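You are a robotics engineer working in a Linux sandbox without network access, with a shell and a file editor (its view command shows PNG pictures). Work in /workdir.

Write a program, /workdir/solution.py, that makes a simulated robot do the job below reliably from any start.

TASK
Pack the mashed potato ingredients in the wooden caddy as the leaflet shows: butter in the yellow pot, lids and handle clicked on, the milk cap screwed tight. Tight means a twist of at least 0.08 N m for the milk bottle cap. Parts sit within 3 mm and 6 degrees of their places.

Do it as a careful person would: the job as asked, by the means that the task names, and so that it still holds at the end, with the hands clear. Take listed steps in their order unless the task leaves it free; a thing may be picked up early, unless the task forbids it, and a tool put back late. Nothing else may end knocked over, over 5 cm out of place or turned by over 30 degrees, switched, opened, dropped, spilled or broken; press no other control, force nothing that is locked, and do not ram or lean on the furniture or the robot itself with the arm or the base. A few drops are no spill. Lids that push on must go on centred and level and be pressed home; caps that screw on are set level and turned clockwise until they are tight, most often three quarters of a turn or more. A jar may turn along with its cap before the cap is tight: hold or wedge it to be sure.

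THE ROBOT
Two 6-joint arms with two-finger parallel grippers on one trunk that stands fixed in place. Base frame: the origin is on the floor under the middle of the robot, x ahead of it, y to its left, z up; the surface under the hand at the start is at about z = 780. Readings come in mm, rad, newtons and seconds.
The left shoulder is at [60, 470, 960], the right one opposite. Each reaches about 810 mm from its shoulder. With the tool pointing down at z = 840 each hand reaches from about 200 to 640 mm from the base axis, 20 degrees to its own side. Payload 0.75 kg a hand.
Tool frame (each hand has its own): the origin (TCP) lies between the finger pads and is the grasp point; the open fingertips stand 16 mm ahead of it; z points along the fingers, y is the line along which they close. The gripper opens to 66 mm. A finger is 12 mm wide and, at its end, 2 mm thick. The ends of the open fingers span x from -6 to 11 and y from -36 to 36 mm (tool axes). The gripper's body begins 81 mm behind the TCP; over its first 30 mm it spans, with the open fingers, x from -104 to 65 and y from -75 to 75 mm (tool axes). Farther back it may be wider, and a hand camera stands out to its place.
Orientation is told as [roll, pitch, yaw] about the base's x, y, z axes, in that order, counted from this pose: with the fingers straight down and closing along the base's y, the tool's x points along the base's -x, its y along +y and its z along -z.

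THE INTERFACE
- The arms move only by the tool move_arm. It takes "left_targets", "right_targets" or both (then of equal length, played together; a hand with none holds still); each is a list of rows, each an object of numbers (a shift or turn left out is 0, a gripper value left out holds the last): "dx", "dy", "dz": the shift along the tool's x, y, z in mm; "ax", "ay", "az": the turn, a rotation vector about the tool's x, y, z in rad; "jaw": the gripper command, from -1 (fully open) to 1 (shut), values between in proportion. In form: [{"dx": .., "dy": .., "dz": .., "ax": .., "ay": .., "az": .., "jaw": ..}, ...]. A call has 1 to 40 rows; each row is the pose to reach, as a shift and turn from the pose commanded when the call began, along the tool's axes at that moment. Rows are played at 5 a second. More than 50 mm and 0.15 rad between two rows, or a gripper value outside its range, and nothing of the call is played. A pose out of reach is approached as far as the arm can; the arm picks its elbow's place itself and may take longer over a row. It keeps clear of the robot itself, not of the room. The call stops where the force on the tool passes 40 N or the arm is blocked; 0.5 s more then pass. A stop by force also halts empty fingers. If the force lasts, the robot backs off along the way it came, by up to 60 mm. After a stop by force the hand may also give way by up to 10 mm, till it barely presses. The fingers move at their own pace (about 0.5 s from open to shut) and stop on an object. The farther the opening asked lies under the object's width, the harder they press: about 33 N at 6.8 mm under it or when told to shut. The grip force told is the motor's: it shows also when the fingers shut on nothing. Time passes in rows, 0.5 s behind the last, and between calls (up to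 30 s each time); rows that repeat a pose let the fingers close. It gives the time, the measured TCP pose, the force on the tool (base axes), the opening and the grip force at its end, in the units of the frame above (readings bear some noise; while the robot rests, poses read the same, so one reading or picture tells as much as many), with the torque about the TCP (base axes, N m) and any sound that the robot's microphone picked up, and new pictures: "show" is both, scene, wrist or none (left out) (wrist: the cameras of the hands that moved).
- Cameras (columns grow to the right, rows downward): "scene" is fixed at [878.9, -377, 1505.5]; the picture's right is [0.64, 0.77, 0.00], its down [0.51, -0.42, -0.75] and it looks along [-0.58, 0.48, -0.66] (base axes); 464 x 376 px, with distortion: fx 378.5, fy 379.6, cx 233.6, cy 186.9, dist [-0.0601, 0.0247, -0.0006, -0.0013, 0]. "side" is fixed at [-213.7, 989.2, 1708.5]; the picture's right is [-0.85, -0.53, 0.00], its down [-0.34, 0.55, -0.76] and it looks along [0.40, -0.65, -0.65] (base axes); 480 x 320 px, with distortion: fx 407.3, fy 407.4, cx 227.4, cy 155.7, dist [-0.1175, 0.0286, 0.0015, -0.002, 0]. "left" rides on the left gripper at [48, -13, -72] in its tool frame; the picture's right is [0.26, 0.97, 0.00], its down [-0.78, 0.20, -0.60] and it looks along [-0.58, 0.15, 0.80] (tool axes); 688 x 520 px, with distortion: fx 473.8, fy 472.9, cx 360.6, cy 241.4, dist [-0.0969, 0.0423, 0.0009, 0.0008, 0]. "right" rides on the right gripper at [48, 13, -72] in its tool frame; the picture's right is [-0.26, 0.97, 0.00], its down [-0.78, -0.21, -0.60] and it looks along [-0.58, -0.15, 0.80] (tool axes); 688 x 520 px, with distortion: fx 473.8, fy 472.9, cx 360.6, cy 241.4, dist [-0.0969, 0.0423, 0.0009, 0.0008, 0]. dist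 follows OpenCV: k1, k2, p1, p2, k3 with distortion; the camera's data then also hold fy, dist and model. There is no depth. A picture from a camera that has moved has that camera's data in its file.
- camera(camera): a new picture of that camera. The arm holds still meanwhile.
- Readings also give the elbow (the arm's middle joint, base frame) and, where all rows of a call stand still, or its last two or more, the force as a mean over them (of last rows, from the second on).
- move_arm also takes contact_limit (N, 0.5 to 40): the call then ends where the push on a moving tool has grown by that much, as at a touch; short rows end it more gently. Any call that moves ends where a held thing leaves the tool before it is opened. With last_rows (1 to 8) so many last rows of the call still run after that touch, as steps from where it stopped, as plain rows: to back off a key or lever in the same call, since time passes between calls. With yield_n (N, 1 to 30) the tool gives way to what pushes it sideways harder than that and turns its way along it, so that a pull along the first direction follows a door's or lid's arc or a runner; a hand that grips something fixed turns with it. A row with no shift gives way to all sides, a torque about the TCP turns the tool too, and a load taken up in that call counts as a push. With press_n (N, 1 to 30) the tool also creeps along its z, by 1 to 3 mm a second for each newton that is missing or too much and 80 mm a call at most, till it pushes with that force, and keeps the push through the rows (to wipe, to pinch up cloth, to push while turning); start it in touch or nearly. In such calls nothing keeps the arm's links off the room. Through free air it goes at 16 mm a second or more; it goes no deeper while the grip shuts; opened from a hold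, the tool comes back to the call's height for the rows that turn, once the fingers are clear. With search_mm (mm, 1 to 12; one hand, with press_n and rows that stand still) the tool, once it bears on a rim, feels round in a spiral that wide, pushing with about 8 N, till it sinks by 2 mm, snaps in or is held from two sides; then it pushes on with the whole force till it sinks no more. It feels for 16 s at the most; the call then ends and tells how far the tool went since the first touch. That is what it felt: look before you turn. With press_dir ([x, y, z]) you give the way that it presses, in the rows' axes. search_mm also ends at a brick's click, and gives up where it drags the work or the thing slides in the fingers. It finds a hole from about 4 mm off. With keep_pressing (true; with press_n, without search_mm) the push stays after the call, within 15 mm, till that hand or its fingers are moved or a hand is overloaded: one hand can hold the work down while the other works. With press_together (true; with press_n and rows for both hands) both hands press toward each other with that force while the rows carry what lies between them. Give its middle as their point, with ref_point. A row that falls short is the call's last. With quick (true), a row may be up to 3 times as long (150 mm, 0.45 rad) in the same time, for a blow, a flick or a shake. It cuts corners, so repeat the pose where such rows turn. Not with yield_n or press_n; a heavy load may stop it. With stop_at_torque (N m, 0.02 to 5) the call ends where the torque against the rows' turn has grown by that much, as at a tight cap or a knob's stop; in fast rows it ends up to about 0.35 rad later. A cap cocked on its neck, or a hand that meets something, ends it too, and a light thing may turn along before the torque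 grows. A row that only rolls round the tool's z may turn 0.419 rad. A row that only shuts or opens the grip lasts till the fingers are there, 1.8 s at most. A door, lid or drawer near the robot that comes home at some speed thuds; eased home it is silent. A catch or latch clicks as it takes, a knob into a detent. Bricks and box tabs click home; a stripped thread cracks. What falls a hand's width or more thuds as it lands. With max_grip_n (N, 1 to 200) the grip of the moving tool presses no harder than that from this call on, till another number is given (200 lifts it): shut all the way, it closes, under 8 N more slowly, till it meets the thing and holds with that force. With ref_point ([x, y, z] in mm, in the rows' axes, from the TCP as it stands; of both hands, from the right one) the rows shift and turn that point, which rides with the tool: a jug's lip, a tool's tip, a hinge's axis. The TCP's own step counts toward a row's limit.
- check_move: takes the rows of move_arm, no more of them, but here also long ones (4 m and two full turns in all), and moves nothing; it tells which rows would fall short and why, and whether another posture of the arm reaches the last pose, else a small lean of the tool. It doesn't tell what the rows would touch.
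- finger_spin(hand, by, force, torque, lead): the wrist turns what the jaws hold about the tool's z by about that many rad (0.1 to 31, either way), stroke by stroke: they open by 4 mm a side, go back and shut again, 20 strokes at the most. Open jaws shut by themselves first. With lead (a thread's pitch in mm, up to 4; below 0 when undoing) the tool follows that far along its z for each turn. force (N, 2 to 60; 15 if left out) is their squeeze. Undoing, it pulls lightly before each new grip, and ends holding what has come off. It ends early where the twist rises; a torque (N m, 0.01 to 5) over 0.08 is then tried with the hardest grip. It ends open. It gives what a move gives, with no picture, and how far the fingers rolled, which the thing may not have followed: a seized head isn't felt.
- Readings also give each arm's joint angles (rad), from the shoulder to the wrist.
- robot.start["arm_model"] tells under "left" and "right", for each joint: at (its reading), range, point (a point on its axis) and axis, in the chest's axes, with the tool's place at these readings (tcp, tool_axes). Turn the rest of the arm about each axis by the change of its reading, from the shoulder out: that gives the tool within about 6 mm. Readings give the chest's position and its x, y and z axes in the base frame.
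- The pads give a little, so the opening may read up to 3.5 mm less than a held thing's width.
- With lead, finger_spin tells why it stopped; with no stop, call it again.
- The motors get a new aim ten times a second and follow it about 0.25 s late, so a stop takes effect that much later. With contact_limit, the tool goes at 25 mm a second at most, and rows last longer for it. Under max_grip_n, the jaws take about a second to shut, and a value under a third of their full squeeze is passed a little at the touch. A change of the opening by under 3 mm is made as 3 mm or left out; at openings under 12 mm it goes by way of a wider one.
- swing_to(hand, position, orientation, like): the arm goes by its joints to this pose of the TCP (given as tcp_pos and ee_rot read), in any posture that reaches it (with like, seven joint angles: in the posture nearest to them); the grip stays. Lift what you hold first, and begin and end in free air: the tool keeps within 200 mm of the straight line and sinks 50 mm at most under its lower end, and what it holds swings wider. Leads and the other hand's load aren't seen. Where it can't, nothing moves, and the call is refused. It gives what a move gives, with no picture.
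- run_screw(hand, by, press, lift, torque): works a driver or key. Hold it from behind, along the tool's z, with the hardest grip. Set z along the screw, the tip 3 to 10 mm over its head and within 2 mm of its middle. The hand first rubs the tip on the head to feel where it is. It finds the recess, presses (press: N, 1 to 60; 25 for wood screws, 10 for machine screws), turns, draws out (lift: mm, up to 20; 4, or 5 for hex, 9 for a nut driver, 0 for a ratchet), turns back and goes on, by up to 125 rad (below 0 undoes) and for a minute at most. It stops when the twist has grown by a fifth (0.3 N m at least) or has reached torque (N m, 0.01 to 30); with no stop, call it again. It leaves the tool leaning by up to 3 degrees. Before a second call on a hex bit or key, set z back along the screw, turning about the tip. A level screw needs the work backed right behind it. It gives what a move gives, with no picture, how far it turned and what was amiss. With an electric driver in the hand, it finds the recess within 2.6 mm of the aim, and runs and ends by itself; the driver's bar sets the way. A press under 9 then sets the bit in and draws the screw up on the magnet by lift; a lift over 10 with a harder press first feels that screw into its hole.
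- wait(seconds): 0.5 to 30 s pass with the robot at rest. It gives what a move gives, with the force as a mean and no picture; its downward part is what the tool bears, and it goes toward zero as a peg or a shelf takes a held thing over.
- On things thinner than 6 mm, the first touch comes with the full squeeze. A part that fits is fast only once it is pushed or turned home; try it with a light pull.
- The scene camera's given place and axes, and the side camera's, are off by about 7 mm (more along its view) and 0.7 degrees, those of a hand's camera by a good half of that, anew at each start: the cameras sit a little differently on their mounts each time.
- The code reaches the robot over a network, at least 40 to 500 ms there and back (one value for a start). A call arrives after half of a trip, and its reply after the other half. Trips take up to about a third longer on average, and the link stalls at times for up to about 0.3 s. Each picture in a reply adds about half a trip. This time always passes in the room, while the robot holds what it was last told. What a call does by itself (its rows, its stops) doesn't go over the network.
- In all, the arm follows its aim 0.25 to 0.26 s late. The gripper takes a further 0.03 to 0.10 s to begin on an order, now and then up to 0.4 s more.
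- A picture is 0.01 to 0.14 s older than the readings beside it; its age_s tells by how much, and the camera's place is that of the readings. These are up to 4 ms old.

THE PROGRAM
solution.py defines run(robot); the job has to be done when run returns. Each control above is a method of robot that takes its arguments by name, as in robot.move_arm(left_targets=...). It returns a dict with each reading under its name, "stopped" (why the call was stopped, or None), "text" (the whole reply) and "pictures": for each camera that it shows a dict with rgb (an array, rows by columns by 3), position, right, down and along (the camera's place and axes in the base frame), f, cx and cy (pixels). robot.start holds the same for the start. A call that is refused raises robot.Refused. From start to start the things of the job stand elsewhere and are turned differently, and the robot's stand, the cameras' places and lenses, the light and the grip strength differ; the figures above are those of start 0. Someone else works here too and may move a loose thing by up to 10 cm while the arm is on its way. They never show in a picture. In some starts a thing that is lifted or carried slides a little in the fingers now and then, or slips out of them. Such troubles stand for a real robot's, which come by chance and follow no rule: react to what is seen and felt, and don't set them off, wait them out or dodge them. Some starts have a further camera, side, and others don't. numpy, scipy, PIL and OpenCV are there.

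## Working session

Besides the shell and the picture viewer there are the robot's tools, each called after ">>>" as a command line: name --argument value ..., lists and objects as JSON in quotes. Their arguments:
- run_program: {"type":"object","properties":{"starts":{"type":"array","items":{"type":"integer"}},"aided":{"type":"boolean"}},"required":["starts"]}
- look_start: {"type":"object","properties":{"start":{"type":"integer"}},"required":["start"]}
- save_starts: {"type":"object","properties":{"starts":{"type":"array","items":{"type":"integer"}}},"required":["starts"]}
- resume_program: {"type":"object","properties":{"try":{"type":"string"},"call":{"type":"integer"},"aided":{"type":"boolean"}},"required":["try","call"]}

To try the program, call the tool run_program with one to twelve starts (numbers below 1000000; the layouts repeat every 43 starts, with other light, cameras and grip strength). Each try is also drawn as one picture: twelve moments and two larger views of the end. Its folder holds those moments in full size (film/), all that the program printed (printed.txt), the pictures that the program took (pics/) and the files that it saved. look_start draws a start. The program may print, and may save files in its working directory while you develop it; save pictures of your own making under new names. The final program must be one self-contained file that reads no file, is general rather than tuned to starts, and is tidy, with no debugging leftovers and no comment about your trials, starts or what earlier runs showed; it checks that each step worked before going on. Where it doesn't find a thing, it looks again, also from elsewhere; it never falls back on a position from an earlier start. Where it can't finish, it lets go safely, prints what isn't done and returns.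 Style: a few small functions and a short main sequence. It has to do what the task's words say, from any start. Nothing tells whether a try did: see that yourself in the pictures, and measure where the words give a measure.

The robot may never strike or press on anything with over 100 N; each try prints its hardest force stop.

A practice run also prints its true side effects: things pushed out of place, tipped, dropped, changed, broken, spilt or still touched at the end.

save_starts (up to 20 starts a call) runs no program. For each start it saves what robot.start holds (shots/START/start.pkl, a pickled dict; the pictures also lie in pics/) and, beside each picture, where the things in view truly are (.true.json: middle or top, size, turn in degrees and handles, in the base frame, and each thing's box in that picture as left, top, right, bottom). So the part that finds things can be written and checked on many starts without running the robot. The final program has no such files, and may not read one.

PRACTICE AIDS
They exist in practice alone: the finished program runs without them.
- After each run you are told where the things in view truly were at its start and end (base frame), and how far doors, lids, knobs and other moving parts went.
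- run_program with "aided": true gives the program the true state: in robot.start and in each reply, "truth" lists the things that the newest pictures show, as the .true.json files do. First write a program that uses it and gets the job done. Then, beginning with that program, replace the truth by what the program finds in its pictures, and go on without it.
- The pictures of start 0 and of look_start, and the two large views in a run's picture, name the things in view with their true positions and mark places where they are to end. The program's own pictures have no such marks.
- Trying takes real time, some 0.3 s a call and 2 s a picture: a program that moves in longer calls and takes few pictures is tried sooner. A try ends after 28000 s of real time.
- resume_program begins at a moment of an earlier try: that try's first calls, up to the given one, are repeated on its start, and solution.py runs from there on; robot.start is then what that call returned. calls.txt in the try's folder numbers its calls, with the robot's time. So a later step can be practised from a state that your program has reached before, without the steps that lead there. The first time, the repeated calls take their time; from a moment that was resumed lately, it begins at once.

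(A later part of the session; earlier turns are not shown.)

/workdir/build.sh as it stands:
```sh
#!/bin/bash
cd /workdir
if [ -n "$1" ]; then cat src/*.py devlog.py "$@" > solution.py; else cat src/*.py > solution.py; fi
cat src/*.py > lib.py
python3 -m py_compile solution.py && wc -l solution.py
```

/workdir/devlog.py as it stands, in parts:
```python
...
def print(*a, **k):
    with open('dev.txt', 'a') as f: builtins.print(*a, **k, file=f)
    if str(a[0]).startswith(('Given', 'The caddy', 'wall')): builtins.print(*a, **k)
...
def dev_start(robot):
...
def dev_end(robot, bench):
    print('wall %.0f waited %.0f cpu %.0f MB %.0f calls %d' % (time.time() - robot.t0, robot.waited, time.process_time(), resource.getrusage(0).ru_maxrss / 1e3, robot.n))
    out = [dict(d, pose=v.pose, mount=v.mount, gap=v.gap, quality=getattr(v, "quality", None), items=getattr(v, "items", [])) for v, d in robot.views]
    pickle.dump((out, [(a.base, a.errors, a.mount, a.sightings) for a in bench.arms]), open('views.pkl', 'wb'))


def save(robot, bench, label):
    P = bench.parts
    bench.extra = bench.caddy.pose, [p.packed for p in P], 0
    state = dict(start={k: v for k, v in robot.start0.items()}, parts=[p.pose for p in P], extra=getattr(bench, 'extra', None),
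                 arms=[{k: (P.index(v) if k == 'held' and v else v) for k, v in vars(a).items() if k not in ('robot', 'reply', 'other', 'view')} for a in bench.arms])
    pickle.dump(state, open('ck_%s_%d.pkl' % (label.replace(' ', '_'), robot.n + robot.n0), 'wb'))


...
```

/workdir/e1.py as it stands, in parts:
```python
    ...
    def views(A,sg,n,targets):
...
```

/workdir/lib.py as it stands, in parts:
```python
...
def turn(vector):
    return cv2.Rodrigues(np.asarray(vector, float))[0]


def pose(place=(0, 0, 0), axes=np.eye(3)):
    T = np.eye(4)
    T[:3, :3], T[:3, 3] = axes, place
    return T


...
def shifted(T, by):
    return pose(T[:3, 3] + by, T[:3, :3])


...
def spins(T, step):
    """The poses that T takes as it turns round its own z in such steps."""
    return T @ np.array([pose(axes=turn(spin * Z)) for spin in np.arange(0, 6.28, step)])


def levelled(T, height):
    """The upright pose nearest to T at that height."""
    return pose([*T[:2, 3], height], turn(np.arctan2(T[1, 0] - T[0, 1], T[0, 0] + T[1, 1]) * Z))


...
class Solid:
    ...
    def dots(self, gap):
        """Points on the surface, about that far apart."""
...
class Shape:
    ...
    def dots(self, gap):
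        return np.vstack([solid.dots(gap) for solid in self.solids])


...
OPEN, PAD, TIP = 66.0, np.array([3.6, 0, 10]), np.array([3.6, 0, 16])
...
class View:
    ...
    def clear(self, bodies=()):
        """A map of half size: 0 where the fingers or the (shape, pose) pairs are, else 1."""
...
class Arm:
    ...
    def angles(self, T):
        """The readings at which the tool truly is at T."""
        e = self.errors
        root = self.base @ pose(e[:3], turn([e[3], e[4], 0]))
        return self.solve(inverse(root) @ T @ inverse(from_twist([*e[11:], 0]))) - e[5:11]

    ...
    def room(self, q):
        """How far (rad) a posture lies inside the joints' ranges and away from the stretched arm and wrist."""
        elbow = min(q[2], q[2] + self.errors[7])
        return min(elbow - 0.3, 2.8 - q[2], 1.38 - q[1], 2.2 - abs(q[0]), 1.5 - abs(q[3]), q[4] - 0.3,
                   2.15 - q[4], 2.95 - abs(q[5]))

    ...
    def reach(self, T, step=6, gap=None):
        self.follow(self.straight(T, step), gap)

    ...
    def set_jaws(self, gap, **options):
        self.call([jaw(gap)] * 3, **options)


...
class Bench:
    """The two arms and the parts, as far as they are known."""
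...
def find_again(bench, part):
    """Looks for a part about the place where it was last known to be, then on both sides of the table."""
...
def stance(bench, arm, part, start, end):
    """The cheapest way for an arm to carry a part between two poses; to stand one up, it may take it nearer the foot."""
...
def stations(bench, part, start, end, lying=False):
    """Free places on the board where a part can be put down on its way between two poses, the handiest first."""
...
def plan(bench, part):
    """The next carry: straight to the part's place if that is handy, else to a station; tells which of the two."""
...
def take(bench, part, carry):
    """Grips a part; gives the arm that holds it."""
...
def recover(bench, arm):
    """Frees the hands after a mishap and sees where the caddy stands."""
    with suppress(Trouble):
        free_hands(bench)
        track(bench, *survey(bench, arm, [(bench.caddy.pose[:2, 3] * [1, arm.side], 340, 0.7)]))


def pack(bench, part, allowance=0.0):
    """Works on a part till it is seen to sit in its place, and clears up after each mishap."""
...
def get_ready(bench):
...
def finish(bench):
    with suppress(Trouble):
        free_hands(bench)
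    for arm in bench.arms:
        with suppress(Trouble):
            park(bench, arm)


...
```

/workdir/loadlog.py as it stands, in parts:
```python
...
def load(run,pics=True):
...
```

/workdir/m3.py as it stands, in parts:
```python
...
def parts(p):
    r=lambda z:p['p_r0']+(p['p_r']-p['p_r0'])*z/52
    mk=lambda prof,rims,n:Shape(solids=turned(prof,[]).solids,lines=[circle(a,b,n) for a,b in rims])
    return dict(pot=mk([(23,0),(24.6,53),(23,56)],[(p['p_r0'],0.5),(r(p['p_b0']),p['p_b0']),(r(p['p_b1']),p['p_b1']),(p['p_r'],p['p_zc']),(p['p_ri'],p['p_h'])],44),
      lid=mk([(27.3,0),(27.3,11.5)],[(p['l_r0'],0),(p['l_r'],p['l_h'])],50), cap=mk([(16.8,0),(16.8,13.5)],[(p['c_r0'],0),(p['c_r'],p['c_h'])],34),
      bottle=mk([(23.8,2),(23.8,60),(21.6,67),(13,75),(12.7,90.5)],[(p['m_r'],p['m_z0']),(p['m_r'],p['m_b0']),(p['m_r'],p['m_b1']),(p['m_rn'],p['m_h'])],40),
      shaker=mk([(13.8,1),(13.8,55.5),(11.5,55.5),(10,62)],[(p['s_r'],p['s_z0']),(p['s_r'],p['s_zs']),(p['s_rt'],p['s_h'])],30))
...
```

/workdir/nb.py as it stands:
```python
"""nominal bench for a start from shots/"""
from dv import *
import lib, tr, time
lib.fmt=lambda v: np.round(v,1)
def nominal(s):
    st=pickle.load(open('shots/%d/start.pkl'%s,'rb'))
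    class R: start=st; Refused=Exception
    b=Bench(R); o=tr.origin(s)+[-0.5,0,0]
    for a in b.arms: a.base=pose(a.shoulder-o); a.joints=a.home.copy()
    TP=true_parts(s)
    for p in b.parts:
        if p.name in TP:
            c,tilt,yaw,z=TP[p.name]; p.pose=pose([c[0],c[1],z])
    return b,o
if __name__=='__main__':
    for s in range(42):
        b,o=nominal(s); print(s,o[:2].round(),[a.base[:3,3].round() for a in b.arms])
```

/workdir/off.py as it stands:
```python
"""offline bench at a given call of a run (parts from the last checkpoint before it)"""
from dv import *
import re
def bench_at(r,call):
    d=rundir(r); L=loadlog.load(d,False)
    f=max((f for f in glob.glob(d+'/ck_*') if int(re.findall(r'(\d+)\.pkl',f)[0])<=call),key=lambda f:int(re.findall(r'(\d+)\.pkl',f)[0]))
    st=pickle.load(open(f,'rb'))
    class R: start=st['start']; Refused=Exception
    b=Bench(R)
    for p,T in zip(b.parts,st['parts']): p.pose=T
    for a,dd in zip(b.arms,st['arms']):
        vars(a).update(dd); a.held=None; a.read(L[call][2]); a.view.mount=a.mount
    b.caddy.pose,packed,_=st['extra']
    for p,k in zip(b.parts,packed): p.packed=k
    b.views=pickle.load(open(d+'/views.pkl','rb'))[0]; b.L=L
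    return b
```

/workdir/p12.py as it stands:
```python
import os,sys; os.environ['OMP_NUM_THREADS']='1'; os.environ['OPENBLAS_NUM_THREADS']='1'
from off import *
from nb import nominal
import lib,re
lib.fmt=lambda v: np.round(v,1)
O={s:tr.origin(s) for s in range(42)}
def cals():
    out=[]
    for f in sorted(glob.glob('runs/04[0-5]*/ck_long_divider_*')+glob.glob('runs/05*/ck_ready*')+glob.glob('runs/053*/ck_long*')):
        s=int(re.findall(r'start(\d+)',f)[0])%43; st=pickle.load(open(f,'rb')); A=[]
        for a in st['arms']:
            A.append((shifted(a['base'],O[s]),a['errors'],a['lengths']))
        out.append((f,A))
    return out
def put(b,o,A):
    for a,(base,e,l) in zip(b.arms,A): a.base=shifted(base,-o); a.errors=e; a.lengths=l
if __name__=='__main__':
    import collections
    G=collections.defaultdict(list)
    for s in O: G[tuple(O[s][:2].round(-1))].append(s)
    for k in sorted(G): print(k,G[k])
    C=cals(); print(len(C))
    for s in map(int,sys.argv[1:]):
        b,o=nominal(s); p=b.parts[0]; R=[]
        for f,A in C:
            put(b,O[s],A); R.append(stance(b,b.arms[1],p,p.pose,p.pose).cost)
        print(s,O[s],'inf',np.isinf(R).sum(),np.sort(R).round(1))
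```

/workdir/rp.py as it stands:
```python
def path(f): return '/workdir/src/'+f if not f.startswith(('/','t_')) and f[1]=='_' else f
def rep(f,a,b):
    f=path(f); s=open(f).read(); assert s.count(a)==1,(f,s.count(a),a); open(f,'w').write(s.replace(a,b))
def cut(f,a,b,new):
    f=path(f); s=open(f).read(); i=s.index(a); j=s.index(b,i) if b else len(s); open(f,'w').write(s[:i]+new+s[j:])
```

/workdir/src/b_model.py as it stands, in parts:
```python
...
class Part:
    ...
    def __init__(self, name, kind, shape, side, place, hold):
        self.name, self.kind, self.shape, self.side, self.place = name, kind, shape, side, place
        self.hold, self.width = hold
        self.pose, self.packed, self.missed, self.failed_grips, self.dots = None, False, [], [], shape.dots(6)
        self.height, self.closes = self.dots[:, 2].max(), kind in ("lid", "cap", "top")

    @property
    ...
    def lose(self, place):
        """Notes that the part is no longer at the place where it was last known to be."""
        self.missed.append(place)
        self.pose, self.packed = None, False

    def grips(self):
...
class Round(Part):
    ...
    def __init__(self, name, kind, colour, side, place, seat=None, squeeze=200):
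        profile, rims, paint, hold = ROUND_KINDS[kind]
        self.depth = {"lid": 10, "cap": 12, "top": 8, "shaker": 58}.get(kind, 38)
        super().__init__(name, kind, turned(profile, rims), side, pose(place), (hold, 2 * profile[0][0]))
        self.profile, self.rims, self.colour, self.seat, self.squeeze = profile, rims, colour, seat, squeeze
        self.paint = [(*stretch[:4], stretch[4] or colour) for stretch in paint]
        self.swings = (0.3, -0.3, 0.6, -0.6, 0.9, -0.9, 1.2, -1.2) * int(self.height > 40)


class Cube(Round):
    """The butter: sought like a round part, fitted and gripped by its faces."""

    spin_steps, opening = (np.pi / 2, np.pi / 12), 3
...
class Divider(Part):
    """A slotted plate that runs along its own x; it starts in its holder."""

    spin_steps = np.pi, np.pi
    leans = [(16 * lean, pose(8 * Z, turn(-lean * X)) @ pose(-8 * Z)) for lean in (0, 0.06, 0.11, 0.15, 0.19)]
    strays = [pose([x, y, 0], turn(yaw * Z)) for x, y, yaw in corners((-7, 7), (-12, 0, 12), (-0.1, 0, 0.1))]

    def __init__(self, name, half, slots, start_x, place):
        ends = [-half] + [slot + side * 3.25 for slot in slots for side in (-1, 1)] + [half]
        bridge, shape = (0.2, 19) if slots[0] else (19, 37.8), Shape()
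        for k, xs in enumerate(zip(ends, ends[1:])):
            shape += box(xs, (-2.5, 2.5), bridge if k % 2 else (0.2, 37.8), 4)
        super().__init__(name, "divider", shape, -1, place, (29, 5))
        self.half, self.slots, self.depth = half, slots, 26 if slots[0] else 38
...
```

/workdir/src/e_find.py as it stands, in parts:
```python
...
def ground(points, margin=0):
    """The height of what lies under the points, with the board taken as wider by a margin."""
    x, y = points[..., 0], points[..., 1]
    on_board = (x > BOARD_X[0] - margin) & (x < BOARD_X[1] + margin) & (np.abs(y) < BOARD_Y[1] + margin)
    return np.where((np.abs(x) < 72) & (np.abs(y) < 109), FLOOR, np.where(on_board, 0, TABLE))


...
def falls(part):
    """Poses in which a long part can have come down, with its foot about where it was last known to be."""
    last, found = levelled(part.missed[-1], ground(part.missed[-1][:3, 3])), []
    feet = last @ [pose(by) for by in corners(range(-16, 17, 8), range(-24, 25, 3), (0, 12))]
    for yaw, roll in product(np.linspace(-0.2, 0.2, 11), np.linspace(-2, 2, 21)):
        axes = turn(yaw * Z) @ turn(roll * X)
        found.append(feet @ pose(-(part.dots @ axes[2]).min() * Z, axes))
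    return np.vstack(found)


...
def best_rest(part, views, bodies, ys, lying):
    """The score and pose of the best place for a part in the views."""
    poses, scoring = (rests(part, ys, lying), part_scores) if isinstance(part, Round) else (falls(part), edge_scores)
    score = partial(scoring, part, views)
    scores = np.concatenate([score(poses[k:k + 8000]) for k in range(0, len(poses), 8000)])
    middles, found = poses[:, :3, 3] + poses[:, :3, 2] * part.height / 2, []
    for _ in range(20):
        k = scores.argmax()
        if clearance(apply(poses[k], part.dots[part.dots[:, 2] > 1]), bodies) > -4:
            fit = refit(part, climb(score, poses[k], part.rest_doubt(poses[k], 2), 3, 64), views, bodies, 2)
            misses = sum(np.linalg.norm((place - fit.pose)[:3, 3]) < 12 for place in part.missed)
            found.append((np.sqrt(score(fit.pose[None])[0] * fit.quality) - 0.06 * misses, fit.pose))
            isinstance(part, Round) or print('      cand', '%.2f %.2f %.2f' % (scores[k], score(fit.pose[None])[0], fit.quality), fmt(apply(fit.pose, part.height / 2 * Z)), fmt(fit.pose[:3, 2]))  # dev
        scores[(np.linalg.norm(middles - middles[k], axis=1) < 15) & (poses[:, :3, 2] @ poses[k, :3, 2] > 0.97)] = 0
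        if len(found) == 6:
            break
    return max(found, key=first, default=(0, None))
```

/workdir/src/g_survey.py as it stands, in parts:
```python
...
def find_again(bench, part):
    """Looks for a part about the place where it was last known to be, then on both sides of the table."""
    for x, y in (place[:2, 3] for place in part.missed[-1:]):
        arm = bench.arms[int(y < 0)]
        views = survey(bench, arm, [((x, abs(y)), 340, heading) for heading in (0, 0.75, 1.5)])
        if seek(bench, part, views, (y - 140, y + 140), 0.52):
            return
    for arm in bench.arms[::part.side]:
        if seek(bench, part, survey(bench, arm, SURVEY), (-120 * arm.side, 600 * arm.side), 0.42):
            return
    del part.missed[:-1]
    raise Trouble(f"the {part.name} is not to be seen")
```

```bash
cd /workdir && cat > p13.py <<'E'
from p12 import *
import time
C=cals()
for s in map(int,sys.argv[1:]):
    b,o=nominal(s); p=b.parts[0]; R=[]; t=time.time()
    st=stations(b,p,p.pose,p.goal)[0]
    for f,A in C:
        put(b,O[s],A); a=b.arms[1]
        c=stance(b,a,p,p.pose,st)
        R.append((c.cost, a.room(a.angles(c.start@c.grip)) if c.grip is not None else -1, f.split('/')[1]))
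    R.sort()
    print(s,O[s],'inf',sum(np.isinf(r[0]) for r in R),'t',round(time.time()-t))
    print(' '.join('%.1f/%.2f'%r[:2] for r in R))
    print([ (r[2], round(r[0],1)) for r in R if int(r[2].split('start')[1])%43 in (3,9,13,34)])
E
timeout 560 python3 p13.py 3 34 2>&1 | tail -20
```

```text
3 [518. -50. 792.] inf 0 t 57
1.3/0.11 1.4/0.11 1.7/0.16 1.7/0.15 1.7/0.16 1.8/0.15 1.8/0.15 1.8/0.15 1.8/0.15 1.8/0.14 1.9/0.14 1.9/0.14 1.9/0.14 1.9/0.08 1.9/0.14 1.9/0.14 1.9/0.14 1.9/0.14 1.9/0.14 2.0/0.13 2.0/0.13 2.0/0.13 2.0/0.14 2.1/0.12 2.1/0.13 2.1/0.13 2.1/0.13 2.1/0.12 2.1/0.12 2.1/0.12 2.1/0.12 2.1/0.12 2.1/0.13 2.2/0.11 2.2/0.11 2.2/0.10 2.3/0.10 2.3/0.10 2.3/0.10 2.3/0.10 2.3/0.10 2.3/0.09 2.3/0.09 2.3/0.10 2.4/0.09 2.4/0.09 2.4/0.09 2.4/0.09 2.4/0.10 2.4/0.09 2.4/0.09 2.4/0.09 2.4/0.09 2.4/0.09 2.5/0.11 2.5/0.08 2.5/0.08 2.5/0.08 2.5/0.08 2.5/0.17 2.5/0.17 2.5/0.17 2.5/0.17 2.5/0.15 2.6/0.15 2.6/0.15 2.6/0.15 2.6/0.15 2.6/0.15 2.6/0.15 2.6/0.15 2.6/0.15 2.6/0.15 2.6/0.15 2.6/0.15 2.8/0.12 2.8/0.12 2.9/0.14 2.9/0.14 2.9/0.14 3.0/0.10 3.1/0.10 3.1/0.12 3.2/0.16
[('040_start13', np.float64(1.8)), ('041_start56', np.float64(1.8)), ('053_start77', np.float64(2.1)), ('051_start77', np.float64(2.1)), ('053_start77', np.float64(2.1)), ('040_start3', np.float64(2.4)), ('053_start46', np.float64(2.5)), ('053_start46', np.float64(2.5)), ('041_start46', np.float64(2.5)), ('042_start95', np.float64(3.0)), ('040_start9', np.float64(3.1)), ('041_start52', np.float64(3.1))]
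34 [518.  50. 792.] inf 0 t 63
2.5/0.12 2.5/0.12 2.9/0.08 3.2/0.15 3.2/0.14 3.2/0.14 3.2/0.13 3.2/0.13 3.2/0.13 3.2/0.13 3.2/0.13 3.2/0.13 3.2/0.12 3.2/0.13 3.2/0.13 3.2/0.13 3.3/0.13 3.3/0.13 3.3/0.13 3.3/0.13 3.3/0.12 3.3/0.12 3.3/0.12 3.3/0.12 3.3/0.11 3.3/0.11 3.4/0.11 3.4/0.11 3.4/0.11 3.4/0.11 3.4/0.11 3.4/0.10 3.4/0.10 3.5/0.09 3.5/0.10 3.6/0.08 3.6/0.09 3.6/0.09 3.7/0.09 3.7/0.08 3.7/0.09 3.7/0.08 3.7/0.08 3.7/0.09 3.7/0.09 3.7/0.08 3.7/0.08 3.7/0.08 3.7/0.08 3.7/0.08 3.7/0.08 3.8/0.08 3.8/0.08 3.8/0.08 3.8/0.07 3.8/0.07 3.8/0.08 3.8/0.07 3.8/0.07 3.9/0.06 3.9/0.06 3.9/0.13 3.9/0.13 3.9/0.13 3.9/0.13 3.9/0.13 3.9/0.12 3.9/0.13 3.9/0.12 3.9/0.12 3.9/0.12 3.9/0.12 3.9/0.12 4.0/0.11 4.0/0.11 4.0/0.10 4.0/0.10 4.1/0.10 4.1/0.10 4.1/0.10 4.3/0.09 4.3/0.09 4.3/0.09 4.4/0.07
[('040_start13', np.float64(3.2)), ('041_start56', np.float64(3.2)), ('053_start77', np.float64(3.3)), ('051_start77', np.float64(3.3)), ('053_start77', np.float64(3.3)), ('053_start46', np.float64(3.8)), ('053_start46', np.float64(3.8)), ('041_start46', np.float64(3.9)), ('040_start3', np.float64(3.9)), ('041_start52', np.float64(4.3)), ('042_start95', np.float64(4.3)), ('040_start9', np.float64(4.3))]
```

```bash
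cd /workdir && cat > p14.py <<'E'
from p12 import *
import time
V,A=pickle.load(open('runs/053_start46/views.pkl','rb'))
b=bench_at('053_start46',100)
for a,(base,e,m,s) in zip(b.arms,A): a.base,a.errors,a.joints=base,e,a.home
p=b.parts[0]; P=pose([142.5,-280,0.4],turn(np.pi/2*Z))
for T in spins(P,np.pi):
    p.pose=T; t=time.time(); c,d=plan(b,p); print(T[:3,0].round(1),c.cost,d,time.time()-t)
print([ (n,np.round(T[:3,0],1)) for v in V for n,T in v['items'] if n=='long divider'][:6], [np.round((v['tool']@v['grasp'])[:3,0],1) for v in V if v['held']][:3])
E
ls runs/053_start46 | head -20; python3 p14.py
```

```text
calls.txt
ck_long_divider_83.pkl
ck_ready_64.pkl
dev.txt
film
film.png
log.pkl
pics
printed.txt
solution.py
views.pkl
[0. 1. 0.] 2.448907901773193 True 0.932964563369751
[-0. -1.  0.] inf True 22.8694748878479
[('long divider', array([-0.,  1., -0.])), ('long divider', array([ 0., -1., -0.])), ('long divider', array([ 0., -1., -0.])), ('long divider', array([ 0., -1., -0.])), ('long divider', array([ 0., -1., -0.])), ('long divider', array([ 1., -0., -0.]))] []
```

```bash
cd /workdir && cat > /tmp/e.py <<'E'
import sys; sys.path.insert(0,'/workdir')
from rp import *
rep('b_model.py','''        self.pose, self.packed, self.missed, self.failed_grips, self.dots = None, False, [], [], shape.dots(6)
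        self.height, self.closes = self.dots[:, 2].max(), kind in ("lid", "cap", "top")
''','''        self.pose, self.last, self.packed, self.missed, self.failed_grips = None, None, False, [], []
        self.dots, self.closes = shape.dots(6), kind in ("lid", "cap", "top")
        self.height = self.dots[:, 2].max()
''')
rep('b_model.py','''        self.missed.append(place)
        self.pose, self.packed = None, False
''','''        self.pose, self.last, self.packed = None, place, False
''')
rep('b_model.py','''1.2, -1.2) * int(self.height > 40)
''','''1.2, -1.2) * int(self.height > 40)

    def lose(self, place):
        super().lose(place)
        self.missed.append(place)
''')
rep('b_model.py','''    leans = [(16 * lean, pose(8 * Z, turn(-lean * X)) @ pose(-8 * Z)) for lean in (0, 0.06, 0.11, 0.15, 0.19)]
''','''    leans = [(16 * abs(lean), pose(8 * Z, turn(lean * X)) @ pose(-8 * Z))
             for lean in (0, -0.06, -0.11, -0.15, -0.19, 0.06, 0.11, 0.15, 0.19)]
''')
rep('e_find.py','levelled(part.missed[-1], ground(part.missed[-1][:3, 3])), []','levelled(part.last, ground(part.last[:3, 3])), []')
rep('g_survey.py','''    for x, y in (place[:2, 3] for place in part.missed[-1:]):
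        arm = bench.arms[int(y < 0)]
''','''    if part.last is not None:
        x, y = part.last[:2, 3]
        arm = bench.arms[int(y < 0)]
''')
rep('g_survey.py','    del part.missed[:-1]\n','    part.missed.clear()\n')
E
python3 /tmp/e.py && ./build.sh t_c.py && python3 p14.py && cat t_f.py && grep -n "missed" src/*.py *.py | grep -v "^lib\|^solution\|^final" | cut -c1-170
```

```text
2202 solution.py
[0. 1. 0.] 2.448907901773193 True 1.3617939949035645
[-0. -1.  0.] 2.448907901773193 True 1.3584227561950684
[('long divider', array([-0.,  1., -0.])), ('long divider', array([ 0., -1., -0.])), ('long divider', array([ 0., -1., -0.])), ('long divider', array([ 0., -1., -0.])), ('long divider', array([ 0., -1., -0.])), ('long divider', array([ 1., -0., -0.]))] []


WALL = 7500


def drop(bench, part, rnd):
    carry, direct = plan(bench, part); arm = take(bench, part, carry)
    arm.reach(shifted(arm.tool, 30 * Z), 4)
    by, roll = rnd.choice([-1, 1]) * rnd.uniform(3, 10), rnd.uniform(-0.2, 0.2)
    T = part.pose @ pose([0, by, 30], turn(roll * X)) @ inverse(arm.grasp)
    if arm.room(arm.angles(T)) > -0.05: arm.reach(T, 4)
    arm.set_jaws(OPEN); arm.set_jaws(OPEN)
    print('DROP', part.name, '%.1f %.2f' % (by, roll))
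    recover(bench, arm)
    print('   ', [(t['centre'], t['tilt'], t['yaw']) for t in arm.reply.get('truth', []) if 'divider' in t['name']])


def run(robot):
    import zlib
    rnd = np.random.default_rng(zlib.crc32(robot.start['pictures']['left']['rgb'].tobytes()))
    robot = dev_start(robot); bench = Bench(robot)
    try:
        get_ready(bench); save(robot, bench, 'ready')
        for part in bench.parts[:3]:
            drop(bench, part, rnd); save(robot, bench, part.name)
            pack(bench, part)
        finish(bench)
    except Trouble as t:
        print('Given up', t)
    finally:
        dev_end(robot, bench)
src/b_model.py:80:        self.pose, self.last, self.packed, self.missed, self.failed_grips = None, None, False, [], []
src/b_model.py:134:        self.missed.append(place)
src/b_model.py:173:        return (wood.sum() > 0.3 * len(wood)) * 0.85 ** sum(abs((inverse(T) @ place)[1, 3]) < 4 for place in self.missed)
src/e_find.py:198:            misses = sum(np.linalg.norm((place - fit.pose)[:3, 3]) < 12 for place in part.missed)
src/g_survey.py:59:    part.missed.clear()
src/i_carry.py:76:        part.missed.append(part.pose)
src/i_carry.py:89:    arm.reach(shifted(arm.tool, -(8 + len(part.missed)) * Z), 2)
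```

```bash
cd /workdir && python3 - <<'E'
from rp import *
rep('e_find.py','part.dots[part.dots[:, 2] > 1]','part.dots[part.dots[:, 2] > part.height / 5]')
E
cat > t_g.py <<'E'


WALL = 7500


def drop(bench, part, rnd, k):
    carry, direct = plan(bench, part); arm = take(bench, part, carry)
    h = (12, 31)[k]
    arm.reach(shifted(arm.tool, h * Z), 4)
    by = k * rnd.choice([-1, 1]) * rnd.uniform(2, 8)
    arm.reach(shifted(arm.tool, by * X), 4)
    arm.set_jaws(OPEN); arm.set_jaws(OPEN)
    print('DROP', part.name, h, '%.1f' % by)
    recover(bench, arm)


def run(robot):
    import zlib
    rnd = np.random.default_rng(zlib.crc32(robot.start['pictures']['left']['rgb'].tobytes()))
    robot = dev_start(robot); bench = Bench(robot)
    try:
        get_ready(bench); save(robot, bench, 'ready')
        part = bench.parts[-1]
        drop(bench, part, rnd, 0)
        find_again(bench, part)
        drop(bench, part, rnd, 1); save(robot, bench, part.name)
        pack(bench, part)
        finish(bench)
    except Trouble as t:
        print('Given up', t)
    finally:
        dev_end(robot, bench)
E
./build.sh t_g.py
```

```text
2218 solution.py
```

>>> run_program --starts '[45,46,59,64]' --aided true

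```text
start 45: the program ran to its end; ended at 515 s after 176 calls; force stops 0; side effects: none; picture: runs/054_start45/film.png
truly, at the start (base frame, mm): long divider middle [510.0, -180.0, 811.0], turned -90.0 degrees; short divider middle [465.0, -180.0, 811.0], turned -90.0 degrees; short divider middle [420.0, -180.0, 811.0], turned -90.0 degrees; garlic pot middle [315.0, 499.0, 820.0], turned -2.0 degrees; celery leaves pot middle [303.0, 390.0, 820.0], turned -90.0 degrees; cream cheese pot middle [303.0, 305.0, 820.0], turned -90.0 degrees; butter pot middle [393.0, 475.0, 820.0], turned -90.0 degrees; butter cube middle [393.0, 390.0, 804.0], turned -78.0 degrees; small milk bottle middle [313.0, -95.0, 837.0], turned -90.0 degrees; salt shaker middle [358.0, -220.0, 823.0], turned -90.0 degrees; pepper shaker middle [278.0, -337.0, 811.0], turned -5.0 degrees; purple pot lid middle [483.0, 390.0, 798.0], turned -90.0 degrees; green pot lid middle [393.0, 305.0, 798.0], turned -90.0 degrees; blue pot lid middle [483.0, 475.0, 798.0], turned -90.0 degrees; yellow pot lid middle [483.0, 305.0, 798.0], turned -90.0 degrees; milk bottle cap middle [298.0, -165.0, 799.0], turned -90.0 degrees
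truly, at the end (base frame, mm): long divider middle [510.0, -180.0, 811.0], turned -90.0 degrees; short divider middle [465.0, -180.0, 811.0], turned -90.0 degrees; short divider middle [420.0, -180.0, 811.0], turned -90.0 degrees; garlic pot middle [315.0, 499.0, 820.0], turned -2.0 degrees; celery leaves pot middle [303.0, 390.0, 820.0], turned -90.0 degrees; cream cheese pot middle [303.0, 305.0, 820.0], turned -90.0 degrees; butter pot middle [393.0, 475.0, 820.0], turned -90.0 degrees; butter cube middle [393.0, 390.0, 804.0], turned -78.0 degrees; small milk bottle middle [313.0, -95.0, 837.0], turned -90.0 degrees; salt shaker middle [358.0, -220.0, 823.0], turned -90.0 degrees; pepper shaker middle [278.0, -337.0, 811.0], turned -5.0 degrees; purple pot lid middle [483.0, 390.0, 798.0], turned -90.0 degrees; green pot lid middle [393.0, 305.0, 798.0], turned -90.0 degrees; blue pot lid middle [483.0, 475.0, 798.0], turned -90.0 degrees; yellow pot lid middle [483.0, 305.0, 798.0], turned -90.0 degrees; milk bottle cap middle [298.0, -165.0, 799.0], turned -90.0 degrees
wall 802 waited 642 cpu 121 MB 349 calls 176

start 46: the program ran to its end; ended at 495 s after 162 calls; force stops 0; side effects: none; picture: runs/054_start46/film.png
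truly, at the start (base frame, mm): long divider middle [660.0, -330.0, 811.0], turned -90.0 degrees; short divider middle [615.0, -330.0, 811.0], turned -90.0 degrees; short divider middle [570.0, -330.0, 811.0], turned -90.0 degrees; garlic pot middle [453.0, 325.0, 820.0], turned -90.0 degrees; celery leaves pot middle [453.0, 240.0, 820.0], turned -90.0 degrees; cream cheese pot middle [453.0, 155.0, 820.0], turned -90.0 degrees; butter pot middle [543.0, 325.0, 820.0], turned -90.0 degrees; butter cube middle [543.0, 240.0, 804.0], turned -78.0 degrees; small milk bottle middle [463.0, -245.0, 837.0], turned -90.0 degrees; salt shaker middle [573.0, -522.0, 794.0], turned 178.0 degrees; pepper shaker middle [518.0, -527.0, 811.0], turned 108.0 degrees; purple pot lid middle [633.0, 240.0, 798.0], turned -90.0 degrees; green pot lid middle [543.0, 155.0, 798.0], turned -90.0 degrees; blue pot lid middle [633.0, 325.0, 798.0], turned -90.0 degrees; yellow pot lid middle [633.0, 155.0, 798.0], turned -90.0 degrees; milk bottle cap middle [448.0, -315.0, 799.0], turned -90.0 degrees
truly, at the end (base frame, mm): long divider middle [657.0, -332.0, 811.0], turned -90.0 degrees; short divider middle [612.0, -332.0, 811.0], turned -90.0 degrees; short divider middle [567.0, -331.0, 811.0], turned -90.0 degrees; garlic pot middle [453.0, 324.0, 820.0], turned -90.0 degrees; celery leaves pot middle [452.0, 239.0, 820.0], turned -90.0 degrees; cream cheese pot middle [452.0, 154.0, 820.0], turned -90.0 degrees; butter pot middle [543.0, 324.0, 820.0], turned -90.0 degrees; butter cube middle [542.0, 239.0, 804.0], turned -78.0 degrees; small milk bottle middle [460.0, -246.0, 837.0], turned -90.0 degrees; salt shaker middle [573.0, -522.0, 794.0], turned 178.0 degrees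; pepper shaker middle [518.0, -527.0, 811.0], turned 108.0 degrees; purple pot lid middle [632.0, 238.0, 798.0], turned -90.0 degrees; green pot lid middle [542.0, 154.0, 798.0], turned -90.0 degrees; blue pot lid middle [633.0, 323.0, 798.0], turned -90.0 degrees; yellow pot lid middle [632.0, 153.0, 798.0], turned -90.0 degrees; milk bottle cap middle [445.0, -316.0, 799.0], turned -90.0 degrees
wall 849 waited 690 cpu 120 MB 309 calls 162

start 59: the program ran to its end; ended at 440 s after 157 calls; force stops 0; side effects: none; picture: runs/054_start59/film.png
truly, at the start (base frame, mm): long divider middle [610.0, -330.0, 811.0], turned -90.0 degrees; short divider middle [565.0, -330.0, 811.0], turned -90.0 degrees; short divider middle [520.0, -330.0, 811.0], turned -90.0 degrees; garlic pot middle [390.0, 388.0, 815.0], turned 34.0 degrees; celery leaves pot middle [403.0, 240.0, 820.0], turned -90.0 degrees; cream cheese pot middle [403.0, 155.0, 820.0], turned -90.0 degrees; butter pot middle [493.0, 325.0, 820.0], turned -90.0 degrees; butter cube middle [493.0, 240.0, 804.0], turned -78.0 degrees; small milk bottle middle [413.0, -245.0, 837.0], turned -90.0 degrees; salt shaker middle [476.0, -222.0, 823.0], turned -86.0 degrees; pepper shaker middle [359.0, -490.0, 811.0], turned 8.0 degrees; purple pot lid middle [583.0, 240.0, 798.0], turned -90.0 degrees; green pot lid middle [493.0, 155.0, 798.0], turned -90.0 degrees; blue pot lid middle [582.0, 375.0, 797.0], turned -75.0 degrees; yellow pot lid middle [583.0, 155.0, 798.0], turned -90.0 degrees; milk bottle cap middle [398.0, -315.0, 799.0], turned -90.0 degrees
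truly, at the end (base frame, mm): long divider middle [611.0, -330.0, 811.0], turned -90.0 degrees; short divider middle [566.0, -330.0, 811.0], turned -90.0 degrees; short divider middle [521.0, -330.0, 811.0], turned -90.0 degrees; garlic pot middle [391.0, 389.0, 815.0], turned 34.0 degrees; celery leaves pot middle [403.0, 240.0, 820.0], turned -90.0 degrees; cream cheese pot middle [403.0, 155.0, 820.0], turned -90.0 degrees; butter pot middle [493.0, 325.0, 820.0], turned -90.0 degrees; butter cube middle [493.0, 240.0, 804.0], turned -78.0 degrees; small milk bottle middle [413.0, -245.0, 837.0], turned -90.0 degrees; salt shaker middle [477.0, -222.0, 823.0], turned -86.0 degrees; pepper shaker middle [359.0, -490.0, 811.0], turned 8.0 degrees; purple pot lid middle [583.0, 240.0, 798.0], turned -90.0 degrees; green pot lid middle [493.0, 155.0, 798.0], turned -90.0 degrees; blue pot lid middle [582.0, 375.0, 797.0], turned -75.0 degrees; yellow pot lid middle [583.0, 155.0, 798.0], turned -90.0 degrees; milk bottle cap middle [398.0, -315.0, 799.0], turned -90.0 degrees
wall 704 waited 576 cpu 92 MB 304 calls 157

start 64: the program ran to its end; ended at 596 s after 185 calls; force stops 0; side effects: none; picture: runs/054_start64/film.png
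truly, at the start (base frame, mm): long divider middle [460.0, -180.0, 811.0], turned -90.0 degrees; short divider middle [415.0, -180.0, 811.0], turned -90.0 degrees; short divider middle [370.0, -180.0, 811.0], turned -90.0 degrees; garlic pot middle [245.0, 575.0, 805.0], turned -179.0 degrees; celery leaves pot middle [253.0, 390.0, 820.0], turned -90.0 degrees; cream cheese pot middle [253.0, 305.0, 820.0], turned -90.0 degrees; butter pot middle [335.0, 514.0, 820.0], turned -19.0 degrees; butter cube middle [343.0, 390.0, 804.0], turned -78.0 degrees; small milk bottle middle [263.0, -95.0, 837.0], turned -90.0 degrees; salt shaker middle [308.0, -220.0, 823.0], turned -90.0 degrees; pepper shaker middle [328.0, -356.0, 811.0], turned -133.0 degrees; purple pot lid middle [433.0, 390.0, 798.0], turned -90.0 degrees; green pot lid middle [343.0, 305.0, 798.0], turned -90.0 degrees; blue pot lid middle [426.0, 506.0, 798.0], turned -152.0 degrees; yellow pot lid middle [433.0, 305.0, 798.0], turned -90.0 degrees; milk bottle cap middle [248.0, -165.0, 799.0], turned -90.0 degrees
truly, at the end (base frame, mm): long divider middle [460.0, -180.0, 811.0], turned -90.0 degrees; short divider middle [415.0, -180.0, 811.0], turned -90.0 degrees; short divider middle [370.0, -180.0, 811.0], turned -90.0 degrees; garlic pot middle [245.0, 575.0, 805.0], turned -179.0 degrees; celery leaves pot middle [253.0, 390.0, 820.0], turned -90.0 degrees; cream cheese pot middle [253.0, 305.0, 820.0], turned -90.0 degrees; butter pot middle [335.0, 514.0, 820.0], turned -19.0 degrees; butter cube middle [343.0, 390.0, 804.0], turned -78.0 degrees; small milk bottle middle [263.0, -95.0, 837.0], turned -90.0 degrees; salt shaker middle [308.0, -220.0, 823.0], turned -90.0 degrees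; pepper shaker middle [328.0, -356.0, 811.0], turned -133.0 degrees; purple pot lid middle [433.0, 390.0, 798.0], turned -90.0 degrees; green pot lid middle [343.0, 305.0, 798.0], turned -90.0 degrees; blue pot lid middle [426.0, 506.0, 798.0], turned -152.0 degrees; yellow pot lid middle [433.0, 305.0, 798.0], turned -90.0 degrees; milk bottle cap middle [248.0, -165.0, 799.0], turned -90.0 degrees
wall 1018 waited 847 cpu 136 MB 351 calls 185
```

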